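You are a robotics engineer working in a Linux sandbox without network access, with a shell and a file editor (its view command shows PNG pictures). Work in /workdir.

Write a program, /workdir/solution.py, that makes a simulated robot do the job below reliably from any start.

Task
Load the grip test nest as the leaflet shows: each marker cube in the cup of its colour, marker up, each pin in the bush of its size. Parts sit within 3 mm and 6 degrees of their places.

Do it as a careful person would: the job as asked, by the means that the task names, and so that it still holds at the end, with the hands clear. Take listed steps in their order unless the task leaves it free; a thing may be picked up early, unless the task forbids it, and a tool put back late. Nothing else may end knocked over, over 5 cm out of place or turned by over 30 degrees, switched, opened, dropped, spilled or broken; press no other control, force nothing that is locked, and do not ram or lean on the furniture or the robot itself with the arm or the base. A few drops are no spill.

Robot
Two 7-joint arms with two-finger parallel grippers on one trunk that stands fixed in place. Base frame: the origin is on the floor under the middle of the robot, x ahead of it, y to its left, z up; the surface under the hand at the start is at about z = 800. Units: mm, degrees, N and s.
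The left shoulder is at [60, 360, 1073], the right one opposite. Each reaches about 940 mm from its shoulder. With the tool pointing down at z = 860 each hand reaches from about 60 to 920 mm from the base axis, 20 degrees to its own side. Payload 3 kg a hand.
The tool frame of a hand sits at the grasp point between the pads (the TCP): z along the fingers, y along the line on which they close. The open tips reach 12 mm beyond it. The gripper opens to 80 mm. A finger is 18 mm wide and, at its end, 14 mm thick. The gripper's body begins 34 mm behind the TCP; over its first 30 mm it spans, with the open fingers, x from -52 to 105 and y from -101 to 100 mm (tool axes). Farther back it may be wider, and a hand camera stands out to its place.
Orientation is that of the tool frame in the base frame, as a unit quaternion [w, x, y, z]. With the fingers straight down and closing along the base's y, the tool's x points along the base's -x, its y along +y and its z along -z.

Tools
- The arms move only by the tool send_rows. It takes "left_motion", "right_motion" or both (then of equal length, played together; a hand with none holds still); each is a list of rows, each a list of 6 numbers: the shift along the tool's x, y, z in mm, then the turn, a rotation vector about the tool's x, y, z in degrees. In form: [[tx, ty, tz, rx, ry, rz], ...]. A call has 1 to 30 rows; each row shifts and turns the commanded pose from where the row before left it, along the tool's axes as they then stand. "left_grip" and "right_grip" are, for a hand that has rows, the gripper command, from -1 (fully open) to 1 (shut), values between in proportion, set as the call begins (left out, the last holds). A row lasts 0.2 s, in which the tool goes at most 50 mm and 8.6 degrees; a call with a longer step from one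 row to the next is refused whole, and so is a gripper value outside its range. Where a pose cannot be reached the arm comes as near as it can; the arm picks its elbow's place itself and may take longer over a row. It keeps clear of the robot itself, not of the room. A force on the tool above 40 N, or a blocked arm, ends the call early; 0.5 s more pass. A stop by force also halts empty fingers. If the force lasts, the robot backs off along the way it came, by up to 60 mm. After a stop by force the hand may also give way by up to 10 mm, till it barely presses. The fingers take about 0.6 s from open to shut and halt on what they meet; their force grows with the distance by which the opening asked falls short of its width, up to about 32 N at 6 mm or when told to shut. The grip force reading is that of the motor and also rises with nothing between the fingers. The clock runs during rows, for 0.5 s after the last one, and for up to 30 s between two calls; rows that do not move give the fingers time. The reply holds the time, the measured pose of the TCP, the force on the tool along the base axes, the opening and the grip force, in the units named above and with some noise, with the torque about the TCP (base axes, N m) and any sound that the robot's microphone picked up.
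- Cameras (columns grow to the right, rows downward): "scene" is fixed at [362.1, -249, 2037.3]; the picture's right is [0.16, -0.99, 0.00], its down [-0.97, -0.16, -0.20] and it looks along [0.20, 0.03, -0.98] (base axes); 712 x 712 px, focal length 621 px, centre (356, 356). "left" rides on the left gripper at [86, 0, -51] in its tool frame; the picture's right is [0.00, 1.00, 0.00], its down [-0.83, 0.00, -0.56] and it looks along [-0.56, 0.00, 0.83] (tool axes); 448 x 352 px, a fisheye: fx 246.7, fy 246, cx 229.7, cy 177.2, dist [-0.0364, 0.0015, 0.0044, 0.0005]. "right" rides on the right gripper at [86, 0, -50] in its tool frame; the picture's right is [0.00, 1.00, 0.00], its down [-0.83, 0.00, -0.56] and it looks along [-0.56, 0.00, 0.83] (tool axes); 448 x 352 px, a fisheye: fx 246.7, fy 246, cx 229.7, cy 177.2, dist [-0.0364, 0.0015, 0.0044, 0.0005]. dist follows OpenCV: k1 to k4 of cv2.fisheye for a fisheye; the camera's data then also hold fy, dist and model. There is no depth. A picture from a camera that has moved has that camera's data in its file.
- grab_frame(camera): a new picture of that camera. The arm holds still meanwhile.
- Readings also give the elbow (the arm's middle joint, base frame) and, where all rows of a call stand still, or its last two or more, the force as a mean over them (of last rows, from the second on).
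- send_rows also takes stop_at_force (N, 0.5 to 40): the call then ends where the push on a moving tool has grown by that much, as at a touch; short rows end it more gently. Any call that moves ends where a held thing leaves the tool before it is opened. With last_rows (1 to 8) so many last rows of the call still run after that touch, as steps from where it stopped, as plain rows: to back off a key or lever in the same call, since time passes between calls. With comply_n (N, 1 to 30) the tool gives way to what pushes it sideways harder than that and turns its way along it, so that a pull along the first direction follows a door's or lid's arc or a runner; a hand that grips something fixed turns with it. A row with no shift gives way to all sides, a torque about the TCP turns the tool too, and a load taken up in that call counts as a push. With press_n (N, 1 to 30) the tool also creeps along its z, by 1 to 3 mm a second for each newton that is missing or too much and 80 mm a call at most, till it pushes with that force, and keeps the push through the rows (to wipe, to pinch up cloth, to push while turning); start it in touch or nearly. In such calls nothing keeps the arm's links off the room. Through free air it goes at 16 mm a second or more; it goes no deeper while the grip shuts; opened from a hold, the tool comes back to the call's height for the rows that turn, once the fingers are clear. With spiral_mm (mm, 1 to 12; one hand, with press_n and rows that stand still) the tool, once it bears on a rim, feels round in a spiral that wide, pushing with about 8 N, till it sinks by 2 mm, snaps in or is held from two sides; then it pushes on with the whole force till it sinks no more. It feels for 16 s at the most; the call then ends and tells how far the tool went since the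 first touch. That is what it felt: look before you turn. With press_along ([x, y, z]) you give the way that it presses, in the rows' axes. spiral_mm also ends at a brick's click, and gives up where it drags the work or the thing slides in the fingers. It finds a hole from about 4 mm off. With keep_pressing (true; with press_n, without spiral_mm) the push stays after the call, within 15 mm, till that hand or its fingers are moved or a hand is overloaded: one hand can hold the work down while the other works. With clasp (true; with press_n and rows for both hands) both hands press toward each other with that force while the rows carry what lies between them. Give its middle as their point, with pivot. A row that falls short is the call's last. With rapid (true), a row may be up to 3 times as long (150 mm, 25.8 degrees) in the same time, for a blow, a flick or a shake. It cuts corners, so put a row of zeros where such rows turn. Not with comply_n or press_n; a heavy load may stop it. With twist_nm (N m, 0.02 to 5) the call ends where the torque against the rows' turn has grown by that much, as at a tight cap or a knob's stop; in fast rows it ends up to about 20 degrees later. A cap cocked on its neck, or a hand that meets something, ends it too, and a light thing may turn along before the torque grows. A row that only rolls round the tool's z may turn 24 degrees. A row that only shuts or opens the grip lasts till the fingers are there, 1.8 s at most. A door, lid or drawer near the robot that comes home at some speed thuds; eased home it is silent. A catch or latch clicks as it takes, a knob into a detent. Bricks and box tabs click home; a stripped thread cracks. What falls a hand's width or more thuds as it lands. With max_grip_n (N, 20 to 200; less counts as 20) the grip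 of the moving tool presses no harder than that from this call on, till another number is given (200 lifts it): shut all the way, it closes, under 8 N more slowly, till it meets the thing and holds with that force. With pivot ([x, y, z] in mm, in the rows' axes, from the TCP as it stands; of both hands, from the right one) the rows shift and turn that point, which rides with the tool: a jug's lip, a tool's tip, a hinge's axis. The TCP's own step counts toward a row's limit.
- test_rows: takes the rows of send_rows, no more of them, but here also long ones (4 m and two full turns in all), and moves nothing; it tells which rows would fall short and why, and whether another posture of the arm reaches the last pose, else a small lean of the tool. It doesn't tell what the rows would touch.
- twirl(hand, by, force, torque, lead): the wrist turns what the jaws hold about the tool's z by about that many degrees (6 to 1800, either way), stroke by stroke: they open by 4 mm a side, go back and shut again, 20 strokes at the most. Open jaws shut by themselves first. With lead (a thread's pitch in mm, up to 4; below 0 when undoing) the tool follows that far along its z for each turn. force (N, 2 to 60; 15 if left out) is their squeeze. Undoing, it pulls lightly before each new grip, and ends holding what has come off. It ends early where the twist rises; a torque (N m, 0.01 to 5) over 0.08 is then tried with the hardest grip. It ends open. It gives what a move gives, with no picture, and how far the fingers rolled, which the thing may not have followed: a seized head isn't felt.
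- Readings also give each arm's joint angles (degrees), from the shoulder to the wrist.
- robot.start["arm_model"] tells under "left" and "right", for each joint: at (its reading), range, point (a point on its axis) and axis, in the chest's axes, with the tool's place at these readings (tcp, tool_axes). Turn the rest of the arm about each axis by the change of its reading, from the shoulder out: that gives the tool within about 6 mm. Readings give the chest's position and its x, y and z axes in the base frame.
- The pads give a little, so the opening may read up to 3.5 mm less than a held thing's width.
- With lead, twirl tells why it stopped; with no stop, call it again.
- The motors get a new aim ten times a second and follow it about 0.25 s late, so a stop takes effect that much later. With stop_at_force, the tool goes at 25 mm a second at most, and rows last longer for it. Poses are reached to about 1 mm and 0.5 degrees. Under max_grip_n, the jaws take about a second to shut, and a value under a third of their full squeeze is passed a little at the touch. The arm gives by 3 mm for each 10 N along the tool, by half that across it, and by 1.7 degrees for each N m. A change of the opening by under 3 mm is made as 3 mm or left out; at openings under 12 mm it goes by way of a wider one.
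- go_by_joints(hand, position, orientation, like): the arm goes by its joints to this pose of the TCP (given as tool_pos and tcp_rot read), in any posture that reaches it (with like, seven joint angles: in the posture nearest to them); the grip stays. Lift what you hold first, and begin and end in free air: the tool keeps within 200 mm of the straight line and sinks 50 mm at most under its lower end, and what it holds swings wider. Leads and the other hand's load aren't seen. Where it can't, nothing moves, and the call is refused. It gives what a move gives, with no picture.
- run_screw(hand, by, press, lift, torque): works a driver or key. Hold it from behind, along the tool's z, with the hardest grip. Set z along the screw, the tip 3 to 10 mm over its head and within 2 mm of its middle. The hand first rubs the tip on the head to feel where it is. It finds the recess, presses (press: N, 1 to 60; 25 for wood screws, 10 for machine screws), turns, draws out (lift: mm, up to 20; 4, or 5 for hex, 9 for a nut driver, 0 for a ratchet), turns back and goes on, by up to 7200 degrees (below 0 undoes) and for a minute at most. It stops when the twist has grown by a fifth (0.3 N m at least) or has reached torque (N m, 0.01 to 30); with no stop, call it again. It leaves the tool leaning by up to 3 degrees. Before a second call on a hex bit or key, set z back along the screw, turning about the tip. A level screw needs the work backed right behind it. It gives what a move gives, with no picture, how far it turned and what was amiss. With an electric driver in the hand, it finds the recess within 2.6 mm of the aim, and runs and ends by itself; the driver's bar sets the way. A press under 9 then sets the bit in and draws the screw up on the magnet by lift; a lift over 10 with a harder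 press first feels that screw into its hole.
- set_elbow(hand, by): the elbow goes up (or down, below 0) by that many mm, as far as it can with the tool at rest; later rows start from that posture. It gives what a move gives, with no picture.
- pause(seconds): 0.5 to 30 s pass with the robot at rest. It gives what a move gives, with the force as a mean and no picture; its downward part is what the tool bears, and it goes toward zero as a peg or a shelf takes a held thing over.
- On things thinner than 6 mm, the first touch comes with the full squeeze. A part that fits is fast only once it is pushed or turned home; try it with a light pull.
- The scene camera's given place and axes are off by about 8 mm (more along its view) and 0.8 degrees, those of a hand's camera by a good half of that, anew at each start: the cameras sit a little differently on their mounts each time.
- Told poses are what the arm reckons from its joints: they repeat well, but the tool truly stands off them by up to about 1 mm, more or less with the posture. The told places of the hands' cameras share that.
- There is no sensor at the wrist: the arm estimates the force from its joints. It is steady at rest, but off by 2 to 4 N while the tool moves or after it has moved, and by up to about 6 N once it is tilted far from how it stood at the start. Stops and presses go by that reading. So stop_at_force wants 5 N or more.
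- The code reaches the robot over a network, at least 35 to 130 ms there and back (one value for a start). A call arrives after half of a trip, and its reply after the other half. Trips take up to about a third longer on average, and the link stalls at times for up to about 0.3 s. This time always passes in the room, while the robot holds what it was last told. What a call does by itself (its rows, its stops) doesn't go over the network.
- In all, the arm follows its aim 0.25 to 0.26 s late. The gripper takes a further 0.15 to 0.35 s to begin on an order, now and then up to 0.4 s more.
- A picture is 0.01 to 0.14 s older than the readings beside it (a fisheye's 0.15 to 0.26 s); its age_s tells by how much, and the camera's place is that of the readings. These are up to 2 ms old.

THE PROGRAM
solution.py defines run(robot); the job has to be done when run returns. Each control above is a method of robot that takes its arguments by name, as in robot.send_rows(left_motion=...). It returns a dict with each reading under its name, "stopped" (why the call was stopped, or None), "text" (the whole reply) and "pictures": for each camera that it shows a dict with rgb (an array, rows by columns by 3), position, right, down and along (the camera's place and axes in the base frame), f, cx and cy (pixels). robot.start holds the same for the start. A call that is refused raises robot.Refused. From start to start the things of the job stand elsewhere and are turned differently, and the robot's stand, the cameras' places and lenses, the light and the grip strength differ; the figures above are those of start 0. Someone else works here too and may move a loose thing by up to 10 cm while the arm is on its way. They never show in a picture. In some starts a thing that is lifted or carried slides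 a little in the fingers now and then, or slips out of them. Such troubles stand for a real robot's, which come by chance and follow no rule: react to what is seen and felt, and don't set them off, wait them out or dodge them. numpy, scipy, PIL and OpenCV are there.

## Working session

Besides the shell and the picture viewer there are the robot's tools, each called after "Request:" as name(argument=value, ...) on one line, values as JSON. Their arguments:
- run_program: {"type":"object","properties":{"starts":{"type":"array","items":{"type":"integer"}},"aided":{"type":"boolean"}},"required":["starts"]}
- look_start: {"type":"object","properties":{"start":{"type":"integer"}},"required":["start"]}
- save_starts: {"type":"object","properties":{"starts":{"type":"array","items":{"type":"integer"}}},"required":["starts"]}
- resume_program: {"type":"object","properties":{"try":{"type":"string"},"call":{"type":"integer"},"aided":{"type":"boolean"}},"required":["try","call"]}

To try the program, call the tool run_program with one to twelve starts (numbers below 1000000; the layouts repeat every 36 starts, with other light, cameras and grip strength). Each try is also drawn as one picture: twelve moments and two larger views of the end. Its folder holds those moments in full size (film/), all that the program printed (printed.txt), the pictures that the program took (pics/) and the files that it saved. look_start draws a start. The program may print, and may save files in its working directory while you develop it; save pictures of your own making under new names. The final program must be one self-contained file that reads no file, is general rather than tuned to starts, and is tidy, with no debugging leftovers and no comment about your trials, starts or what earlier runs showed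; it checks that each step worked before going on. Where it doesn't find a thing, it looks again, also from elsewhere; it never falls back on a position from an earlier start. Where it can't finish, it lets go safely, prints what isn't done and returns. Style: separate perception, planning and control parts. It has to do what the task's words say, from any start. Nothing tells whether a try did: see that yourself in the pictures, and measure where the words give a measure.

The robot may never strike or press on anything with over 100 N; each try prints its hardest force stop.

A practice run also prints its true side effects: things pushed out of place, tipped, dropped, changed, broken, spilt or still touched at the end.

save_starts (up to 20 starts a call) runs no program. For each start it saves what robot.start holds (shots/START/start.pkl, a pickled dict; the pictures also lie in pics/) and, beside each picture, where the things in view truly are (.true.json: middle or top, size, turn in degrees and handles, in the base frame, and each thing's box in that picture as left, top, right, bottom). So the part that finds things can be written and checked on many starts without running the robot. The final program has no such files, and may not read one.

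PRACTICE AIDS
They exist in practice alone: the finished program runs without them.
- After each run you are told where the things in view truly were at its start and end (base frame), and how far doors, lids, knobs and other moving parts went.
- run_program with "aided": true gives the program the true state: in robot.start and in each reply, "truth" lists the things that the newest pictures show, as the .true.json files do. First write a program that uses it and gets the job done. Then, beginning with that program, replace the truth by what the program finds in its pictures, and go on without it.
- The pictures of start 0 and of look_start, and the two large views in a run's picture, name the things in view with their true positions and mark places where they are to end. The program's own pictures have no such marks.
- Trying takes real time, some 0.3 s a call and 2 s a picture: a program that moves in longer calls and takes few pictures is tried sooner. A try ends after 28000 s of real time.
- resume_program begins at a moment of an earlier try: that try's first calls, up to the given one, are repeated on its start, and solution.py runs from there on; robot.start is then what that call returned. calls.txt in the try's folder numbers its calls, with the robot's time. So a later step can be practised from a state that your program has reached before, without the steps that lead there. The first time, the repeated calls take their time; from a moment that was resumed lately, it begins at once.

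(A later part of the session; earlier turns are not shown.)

Request:
run_program(starts=[123,124,125,126,127,128])

```text
start 123: the program ran to its end; ended at 453 s after 254 calls; force stops 0; side effects: none; picture: runs/032_start123/film.png
truly, at the start (base frame, mm): grip test nest middle [642.0, -257.0, 827.0], turned -70.0 degrees; blue marker cube middle [707.0, -745.0, 819.0], turned -93.0 degrees; green marker cube middle [496.0, 52.0, 827.0], turned -79.0 degrees; orange marker cube middle [561.0, 64.0, 827.0], turned -79.0 degrees; red marker cube middle [484.0, 117.0, 827.0], turned -80.0 degrees; yellow marker cube middle [548.0, 129.0, 827.0], turned -80.0 degrees; copper pin middle [794.0, 271.0, 836.0], turned -122.0 degrees; steel pin middle [816.0, 306.0, 836.0], turned -122.0 degrees; brass pin middle [838.0, 342.0, 836.0], turned -122.0 degrees; blank sheet middle [642.0, -278.0, 800.0], its own corners [[493.0, -173.0, 800.0], [493.0, -383.0, 800.0], [790.0, -383.0, 800.0], [790.0, -173.0, 800.0]], 100% lying open; parts scale tare button middle [514.0, 435.0, 819.0], slid to -0.0 (shut 0.0, open 2.0); parts scale middle [600.0, 490.0, 809.0], turned -90.0 degrees; drop area sheet middle [637.0, -551.0, 800.0], its own corners [[488.0, -446.0, 800.0], [488.0, -656.0, 800.0], [785.0, -656.0, 800.0], [785.0, -446.0, 800.0]], 100% lying open; nest leaflet middle [955.0, -335.0, 933.0], turned -90.0 degrees; cube rack middle [528.0, 58.0, 811.0], turned -79.0 degrees
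truly, at the end (base frame, mm): grip test nest middle [641.0, -256.0, 827.0], turned -70.0 degrees; blue marker cube middle [617.0, -265.0, 861.0], turned -25.0 degrees; green marker cube middle [538.0, -229.0, 831.0], turned -55.0 degrees; orange marker cube middle [580.0, -343.0, 831.0], turned -99.0 degrees; red marker cube middle [694.0, -302.0, 845.0], turned -70.0 degrees; yellow marker cube middle [653.0, -187.0, 845.0], turned -39.0 degrees; copper pin middle [717.0, -165.0, 838.0], turned -160.0 degrees; steel pin middle [737.0, -221.0, 838.0], turned 110.0 degrees; brass pin middle [758.0, -278.0, 838.0], turned -174.0 degrees; parts scale tare button middle [514.0, 435.0, 819.0], slid to -0.0 (shut 0.0, open 2.0); parts scale middle [600.0, 490.0, 809.0], turned -90.0 degrees
truly, parts that move: parts scale tare button slides from 0 (shut) to 2 (open) mm: -0 at the start, -0 to -0 on the way, -0 at the end; console power switch turns from -12 (shut) to 12 (open) degrees: 12 at the start, 12 to 12 on the way, 12 at the end; scan button slides from 0 (shut) to 3 (open) mm: -0 at the start, -0 to -0 on the way, -0 at the end; red stop button slides from 0 (shut) to 8 (open) mm: 0 at the start, 0 to 0 on the way, 0 at the end; calibrate button slides from 0 (shut) to 3 (open) mm: -0 at the start, -0 to -0 on the way, -0 at the end; clear button slides from 0 (shut) to 3 (open) mm: -0 at the start, -0 to -0 on the way, -0 at the end; clamp wheel turns from 0 (shut) to 360 (open) degrees: 350 at the start, 350 to 350 on the way, 350 at the end; camera dial turns from -45 (shut) to 45 (open) degrees: -45 at the start, -45 to -45 on the way, -45 at the end
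red: it did not come to rest at the height of its place
All parts are in the nest.

start 124: the program ran to its end; ended at 461 s after 259 calls; force stops 0; side effects: none; picture: runs/032_start124/film.png
truly, at the start (base frame, mm): grip test nest middle [744.0, -382.0, 827.0], turned -119.0 degrees; blue marker cube middle [807.0, -845.0, 819.0], turned -93.0 degrees; green marker cube middle [572.0, -84.0, 827.0], turned -95.0 degrees; orange marker cube middle [638.0, -89.0, 827.0], turned -95.0 degrees; red marker cube middle [578.0, -18.0, 827.0], turned -96.0 degrees; yellow marker cube middle [644.0, -24.0, 827.0], turned -96.0 degrees; copper pin middle [828.0, 171.0, 836.0], turned -78.0 degrees; steel pin middle [819.0, 212.0, 836.0], turned -78.0 degrees; brass pin middle [810.0, 253.0, 836.0], turned -78.0 degrees; chequered calibration board middle [655.0, 185.0, 807.0], turned -86.0 degrees; parts scale tare button middle [614.0, 335.0, 819.0], slid to -0.0 (shut 0.0, open 2.0); blank sheet middle [742.0, -378.0, 800.0], its own corners [[593.0, -273.0, 800.0], [593.0, -483.0, 800.0], [890.0, -483.0, 800.0], [890.0, -273.0, 800.0]], 100% lying open; parts scale middle [700.0, 390.0, 809.0], turned -90.0 degrees; pin block middle [819.0, 212.0, 815.0], turned -78.0 degrees; cube rack middle [605.0, -87.0, 811.0], turned -95.0 degrees; drop area sheet middle [737.0, -651.0, 800.0], its own corners [[588.0, -546.0, 800.0], [588.0, -756.0, 800.0], [885.0, -756.0, 800.0], [885.0, -546.0, 800.0]], 100% lying open
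truly, at the end (base frame, mm): grip test nest middle [746.0, -381.0, 827.0], turned -118.0 degrees; blue marker cube middle [724.0, -369.0, 861.0], turned -73.0 degrees; green marker cube middle [699.0, -286.0, 831.0], turned -104.0 degrees; orange marker cube middle [640.0, -394.0, 831.0], turned -149.0 degrees; red marker cube middle [748.0, -452.0, 845.0], turned -118.0 degrees; yellow marker cube middle [805.0, -343.0, 845.0], turned -88.0 degrees; copper pin middle [865.0, -376.0, 838.0], turned -88.0 degrees; steel pin middle [836.0, -430.0, 838.0], turned -103.0 degrees; brass pin middle [807.0, -482.0, 838.0], turned -150.0 degrees
truly, parts that move: parts scale tare button slides from 0 (shut) to 2 (open) mm: -0 at the start, -0 to -0 on the way, -0 at the end; console power switch turns from -12 (shut) to 12 (open) degrees: 12 at the start, 12 to 12 on the way, 12 at the end; clear button slides from 0 (shut) to 3 (open) mm: -0 at the start, -0 to -0 on the way, -0 at the end; scan button slides from 0 (shut) to 3 (open) mm: -0 at the start, -0 to -0 on the way, -0 at the end; calibrate button slides from 0 (shut) to 3 (open) mm: -0 at the start, -0 to -0 on the way, -0 at the end; red stop button slides from 0 (shut) to 8 (open) mm: 0 at the start, 0 to 0 on the way, 0 at the end; camera dial turns from -45 (shut) to 45 (open) degrees: -45 at the start, -45 to -45 on the way, -45 at the end; clamp wheel turns from 0 (shut) to 360 (open) degrees: 350 at the start, 350 to 350 on the way, 350 at the end
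All parts are in the nest.

start 125: the program ran to its end; ended at 386 s after 220 calls; force stops 0; side effects: none; picture: runs/032_start125/film.png
truly, at the start (base frame, mm): grip test nest middle [639.0, -333.0, 827.0], turned -76.0 degrees; blue marker cube middle [707.0, -845.0, 819.0], turned -93.0 degrees; green marker cube middle [464.0, -58.0, 827.0], turned -99.0 degrees; orange marker cube middle [529.0, -68.0, 827.0], turned -99.0 degrees; red marker cube middle [474.0, 7.0, 827.0], turned -100.0 degrees; yellow marker cube middle [539.0, -3.0, 827.0], turned -100.0 degrees; copper pin middle [783.0, 37.0, 836.0], turned -87.0 degrees; steel pin middle [781.0, 79.0, 836.0], turned -87.0 degrees; brass pin middle [779.0, 121.0, 836.0], turned -87.0 degrees; chequered calibration board middle [555.0, 185.0, 807.0], turned -86.0 degrees; cube rack middle [496.0, -63.0, 811.0], turned -99.0 degrees; parts scale tare button middle [514.0, 335.0, 819.0], slid to -0.0 (shut 0.0, open 2.0); blank sheet middle [642.0, -378.0, 800.0], its own corners [[494.0, -273.0, 800.0], [494.0, -483.0, 800.0], [790.0, -483.0, 800.0], [790.0, -273.0, 800.0]], 100% lying open; pin block middle [781.0, 79.0, 815.0], turned -87.0 degrees; parts scale middle [600.0, 390.0, 809.0], turned -90.0 degrees; red stop button middle [885.0, 95.0, 870.0], slid to 0.0 (shut 0.0, open 8.0)
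truly, at the end (base frame, mm): grip test nest middle [641.0, -333.0, 827.0], turned -77.0 degrees; blue marker cube middle [615.0, -339.0, 861.0], turned -32.0 degrees; green marker cube middle [542.0, -294.0, 831.0], turned -62.0 degrees; orange marker cube middle [569.0, -412.0, 831.0], turned -107.0 degrees; red marker cube middle [688.0, -384.0, 845.0], turned -77.0 degrees; yellow marker cube middle [661.0, -266.0, 845.0], turned -47.0 degrees; copper pin middle [727.0, -251.0, 838.0], turned -107.0 degrees; steel pin middle [740.0, -311.0, 838.0], turned 133.0 degrees; brass pin middle [754.0, -369.0, 838.0], turned 148.0 degrees
truly, parts that move: parts scale tare button slides from 0 (shut) to 2 (open) mm: -0 at the start, -0 to -0 on the way, -0 at the end; red stop button slides from 0 (shut) to 8 (open) mm: 0 at the start, 0 to 0 on the way, 0 at the end; console power switch turns from -12 (shut) to 12 (open) degrees: 12 at the start, 12 to 12 on the way, 12 at the end; clear button slides from 0 (shut) to 3 (open) mm: -0 at the start, -0 to -0 on the way, -0 at the end; scan button slides from 0 (shut) to 3 (open) mm: -0 at the start, -0 to -0 on the way, -0 at the end; calibrate button slides from 0 (shut) to 3 (open) mm: -0 at the start, -0 to -0 on the way, -0 at the end; clamp wheel turns from 0 (shut) to 360 (open) degrees: 350 at the start, 350 to 350 on the way, 350 at the end; camera dial turns from -45 (shut) to 45 (open) degrees: -45 at the start, -45 to -45 on the way, -45 at the end
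All parts are in the nest.

start 126: the program ran to its end; ended at 384 s after 235 calls; force stops 0; side effects: none; picture: runs/032_start126/film.png
truly, at the start (base frame, mm): grip test nest middle [648.0, -411.0, 827.0], turned -112.0 degrees; blue marker cube middle [707.0, -895.0, 819.0], turned -93.0 degrees; green marker cube middle [668.0, -88.0, 827.0], turned -101.0 degrees; orange marker cube middle [733.0, -101.0, 827.0], turned -101.0 degrees; red marker cube middle [681.0, -24.0, 827.0], turned -102.0 degrees; yellow marker cube middle [746.0, -37.0, 827.0], turned -102.0 degrees; copper pin middle [771.0, 73.0, 836.0], turned -100.0 degrees; steel pin middle [778.0, 114.0, 836.0], turned -100.0 degrees; brass pin middle [785.0, 156.0, 836.0], turned -100.0 degrees; blank sheet middle [642.0, -428.0, 800.0], its own corners [[494.0, -323.0, 800.0], [494.0, -533.0, 800.0], [790.0, -533.0, 800.0], [790.0, -323.0, 800.0]], 100% lying open; cube rack middle [701.0, -95.0, 811.0], turned -101.0 degrees; parts scale middle [600.0, 340.0, 809.0], turned -90.0 degrees; parts scale tare button middle [514.0, 285.0, 819.0], slid to -0.0 (shut 0.0, open 2.0); console power switch middle [882.0, -140.0, 853.0], turned to 12.0 degrees (shut -12.0, open 12.0)
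truly, at the end (base frame, mm): grip test nest middle [647.0, -409.0, 827.0], turned -111.0 degrees; blue marker cube middle [622.0, -400.0, 861.0], turned -66.0 degrees; green marker cube middle [588.0, -320.0, 831.0], turned -96.0 degrees; orange marker cube middle [544.0, -433.0, 831.0], turned -141.0 degrees; red marker cube middle [657.0, -477.0, 845.0], turned -111.0 degrees; yellow marker cube middle [702.0, -364.0, 845.0], turned -81.0 degrees; copper pin middle [763.0, -389.0, 838.0], turned -141.0 degrees; steel pin middle [741.0, -445.0, 838.0], turned -51.0 degrees; brass pin middle [720.0, -502.0, 838.0], turned -67.0 degrees
truly, parts that move: parts scale tare button slides from 0 (shut) to 2 (open) mm: -0 at the start, -0 to -0 on the way, -0 at the end; console power switch turns from -12 (shut) to 12 (open) degrees: 12 at the start, 12 to 12 on the way, 12 at the end; clamp wheel turns from 0 (shut) to 360 (open) degrees: 350 at the start, 350 to 350 on the way, 350 at the end; clear button slides from 0 (shut) to 3 (open) mm: -0 at the start, -0 to -0 on the way, -0 at the end; calibrate button slides from 0 (shut) to 3 (open) mm: -0 at the start, -0 to -0 on the way, -0 at the end; scan button slides from 0 (shut) to 3 (open) mm: -0 at the start, -0 to -0 on the way, -0 at the end; red stop button slides from 0 (shut) to 8 (open) mm: 0 at the start, 0 to 0 on the way, 0 at the end; camera dial turns from -45 (shut) to 45 (open) degrees: -45 at the start, -45 to -45 on the way, -45 at the end
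All parts are in the nest.

start 127: the program ran to its end; ended at 622 s after 367 calls; force stops 0; side effects: none; picture: runs/032_start127/film.png
truly, at the start (base frame, mm): grip test nest middle [665.0, -198.0, 827.0], turned -97.0 degrees; blue marker cube middle [757.0, -695.0, 819.0], turned -93.0 degrees; green marker cube middle [611.0, 49.0, 827.0], turned -92.0 degrees; orange marker cube middle [677.0, 46.0, 827.0], turned -92.0 degrees; red marker cube middle [613.0, 115.0, 827.0], turned -93.0 degrees; yellow marker cube middle [679.0, 112.0, 827.0], turned -93.0 degrees; copper pin middle [793.0, 267.0, 836.0], turned -97.0 degrees; steel pin middle [798.0, 309.0, 836.0], turned -97.0 degrees; brass pin middle [804.0, 351.0, 836.0], turned -97.0 degrees; chequered calibration board middle [605.0, 335.0, 807.0], turned -86.0 degrees; blank sheet middle [692.0, -228.0, 800.0], its own corners [[543.0, -123.0, 800.0], [543.0, -333.0, 800.0], [840.0, -333.0, 800.0], [840.0, -123.0, 800.0]], 100% lying open; cube rack middle [644.0, 47.0, 811.0], turned -92.0 degrees; pin block middle [798.0, 309.0, 815.0], turned -97.0 degrees; parts scale tare button middle [564.0, 485.0, 819.0], slid to -0.0 (shut 0.0, open 2.0); parts scale middle [650.0, 540.0, 809.0], turned -90.0 degrees; red stop button middle [935.0, 245.0, 870.0], slid to 0.0 (shut 0.0, open 8.0)
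truly, at the end (base frame, mm): grip test nest middle [665.0, -197.0, 827.0], turned -97.0 degrees; blue marker cube middle [640.0, -194.0, 861.0], turned -52.0 degrees; green marker cube middle [586.0, -126.0, 831.0], turned -82.0 degrees; orange marker cube middle [572.0, -247.0, 831.0], turned -127.0 degrees; red marker cube middle [693.0, -262.0, 845.0], turned -97.0 degrees; yellow marker cube middle [708.0, -141.0, 845.0], turned -67.0 degrees; copper pin middle [774.0, -150.0, 838.0], turned -144.0 degrees; steel pin middle [767.0, -210.0, 838.0], turned -108.0 degrees; brass pin middle [759.0, -270.0, 838.0], turned -173.0 degrees
truly, parts that move: parts scale tare button slides from 0 (shut) to 2 (open) mm: -0 at the start, -0 to -0 on the way, -0 at the end; red stop button slides from 0 (shut) to 8 (open) mm: 0 at the start, 0 to 0 on the way, 0 at the end; console power switch turns from -12 (shut) to 12 (open) degrees: 12 at the start, 12 to 12 on the way, 12 at the end; clamp wheel turns from 0 (shut) to 360 (open) degrees: 350 at the start, 350 to 350 on the way, 350 at the end; clear button slides from 0 (shut) to 3 (open) mm: -0 at the start, -0 to -0 on the way, -0 at the end; calibrate button slides from 0 (shut) to 3 (open) mm: -0 at the start, -0 to -0 on the way, -0 at the end; scan button slides from 0 (shut) to 3 (open) mm: -0 at the start, -0 to -0 on the way, -0 at the end; camera dial turns from -45 (shut) to 45 (open) degrees: -45 at the start, -45 to -45 on the way, -45 at the end
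copper: it slipped out of the fingers
steel: it slipped out of the fingers
All parts are in the nest.

start 128: the program ran to its end; ended at 470 s after 264 calls; force stops 0; side effects: none; picture: runs/032_start128/film.png
truly, at the start (base frame, mm): grip test nest middle [738.0, -335.0, 827.0], turned -89.0 degrees; blue marker cube middle [807.0, -795.0, 819.0], turned -93.0 degrees; green marker cube middle [578.0, -68.0, 827.0], turned -112.0 degrees; orange marker cube middle [639.0, -93.0, 827.0], turned -112.0 degrees; red marker cube middle [603.0, -7.0, 827.0], turned -113.0 degrees; yellow marker cube middle [664.0, -32.0, 827.0], turned -113.0 degrees; copper pin middle [848.0, 177.0, 836.0], turned -62.0 degrees; steel pin middle [828.0, 214.0, 836.0], turned -62.0 degrees; brass pin middle [808.0, 251.0, 836.0], turned -62.0 degrees; chequered calibration board middle [655.0, 235.0, 807.0], turned -86.0 degrees; parts scale tare button middle [614.0, 385.0, 819.0], slid to -0.0 (shut 0.0, open 2.0); blank sheet middle [742.0, -328.0, 800.0], its own corners [[594.0, -223.0, 800.0], [594.0, -433.0, 800.0], [890.0, -433.0, 800.0], [890.0, -223.0, 800.0]], 100% lying open; cube rack middle [609.0, -80.0, 811.0], turned -112.0 degrees; parts scale middle [700.0, 440.0, 809.0], turned -90.0 degrees; pin block middle [828.0, 214.0, 815.0], turned -62.0 degrees
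truly, at the end (base frame, mm): grip test nest middle [737.0, -335.0, 827.0], turned -89.0 degrees; blue marker cube middle [712.0, -335.0, 861.0], turned -44.0 degrees; green marker cube middle [650.0, -275.0, 831.0], turned -74.0 degrees; orange marker cube middle [651.0, -397.0, 831.0], turned -119.0 degrees; red marker cube middle [773.0, -395.0, 845.0], turned -89.0 degrees; yellow marker cube middle [771.0, -273.0, 845.0], turned -58.0 degrees; copper pin middle [839.0, -273.0, 838.0], turned -44.0 degrees; steel pin middle [840.0, -333.0, 838.0], turned -105.0 degrees; brass pin middle [840.0, -393.0, 838.0], turned -134.0 degrees
truly, parts that move: parts scale tare button slides from 0 (shut) to 2 (open) mm: -0 at the start, -0 to -0 on the way, -0 at the end; console power switch turns from -12 (shut) to 12 (open) degrees: 12 at the start, 12 to 12 on the way, 12 at the end; clear button slides from 0 (shut) to 3 (open) mm: -0 at the start, -0 to -0 on the way, -0 at the end; calibrate button slides from 0 (shut) to 3 (open) mm: -0 at the start, -0 to -0 on the way, -0 at the end; scan button slides from 0 (shut) to 3 (open) mm: -0 at the start, -0 to -0 on the way, -0 at the end; red stop button slides from 0 (shut) to 8 (open) mm: 0 at the start, 0 to 0 on the way, 0 at the end; camera dial turns from -45 (shut) to 45 (open) degrees: -45 at the start, -45 to -45 on the way, -45 at the end
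All parts are in the nest.
```

```bash
cd /workdir/dev; timeout 100 python summary.py 032 | cut -c1-220; cat summary.py | head -50
```

```text
032_start123 maxF 11 press 2 spirals 0 nest [] | scene d {'nest': [-1.0, 1.0, -0.0], 'rack': [-0.0, -0.0, 0.0], 'pin b': [-0.0, 3.0, -1.0]}
032_start124 maxF 11 press 1 spirals 0 nest [] | scene d {'nest': [2.0, 1.0, 1.0], 'rack': [-0.0, -0.0, 0.0], 'pin b': [0.0, 1.0, -0.0]}
032_start125 maxF 12 press 2 spirals 0 nest ['#110 [-1.  -2.7  0. ]', '#152 [-2.6  3.8 -0.1]', '#176 [3.3 0.1 0.1]'] | scene d {'nest': [1.0, -1.0, -1.0], 'rack': [-0.0, -0.0, 0.0], 'pin b': [-1.0, -0.0, -0.0]}
032_start126 maxF 4 press 0 spirals 0 nest [] | scene d {'nest': [-2.0, 2.0, 1.0], 'rack': [-0.0, -0.0, 0.0], 'pin b': [-1.0, -1.0, -0.0]}
032_start127 maxF 4 press 0 spirals 0 nest [] | scene d {'nest': [1.0, 1.0, 0.0], 'rack': [-0.0, 0.0, 0.0], 'pin b': [-1.0, -1.0, 0.0]}
032_start128 maxF 9 press 1 spirals 0 nest [] | scene d {'nest': [-0.0, 0.0, 0.0], 'rack': [-0.0, -0.0, 0.0], 'pin b': [0.0, 0.0, 0.0]}
import sys,re,glob,numpy as np
def arr(s): return np.array(s.split(),float)
for d in sorted(glob.glob('/workdir/runs/%s_*'%sys.argv[1])):
    L=open(d+'/log.txt').read().split('\n'); cam=None; last=None; out=[]; sc={}; F=0; cal=False
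    for i,l in enumerate(L):
        m=re.match(r'#(\d+) pic (\w+)',l)
        if m: cam=m.group(2); n=m.group(1)
        cal|='calib scene' in l
        m=re.match(r'\s+sight (nest|rack|pin block) \d \[(.*?)\] y(\S+)',l)
        if m:
            p=np.r_[arr(m.group(2))[:2],float(m.group(3))]
            if cam=='scene' and cal: sc.setdefault(m.group(1),[]).append(p)
            if m.group(1)=='nest' and cam=='right' and cal:
                if last is not None and (np.hypot(*(p-last)[:2])>2.8 or abs(p[2]-last[2])>1.4): out.append('#%s %s'%(n,(p-last).round(1)))
                last=p
        m=re.search(r' F \[(.*?)\]',l)
        if m: F=max(F,np.linalg.norm(arr(m.group(1).replace(',',' '))))
    print(d[-12:],'maxF %.0f'%F,'press',sum("'press_n'" in l for l in L),'spirals',sum('spiral_mm' in l for l in L),'nest',out,'| scene d',{k[:5]:(v[-1]-v[0]).round().tolist() for k,v in sc.items()})
    for l in L:
        if 'held' in l and ' d [' in l and np.abs(arr(l.split(' d [')[1].split(']')[0])).max()>3.5: print('     ',re.sub(r'\s+',' ',l))
    if len(sys.argv)>2:
        for l in L:
            if re.search('INJECT|DISCOVER|SETBACK|Traceback|PLAN.*(none|seat=False)|lost',l): print('   ',re.sub(r'\s+',' ',l)[:150])
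```

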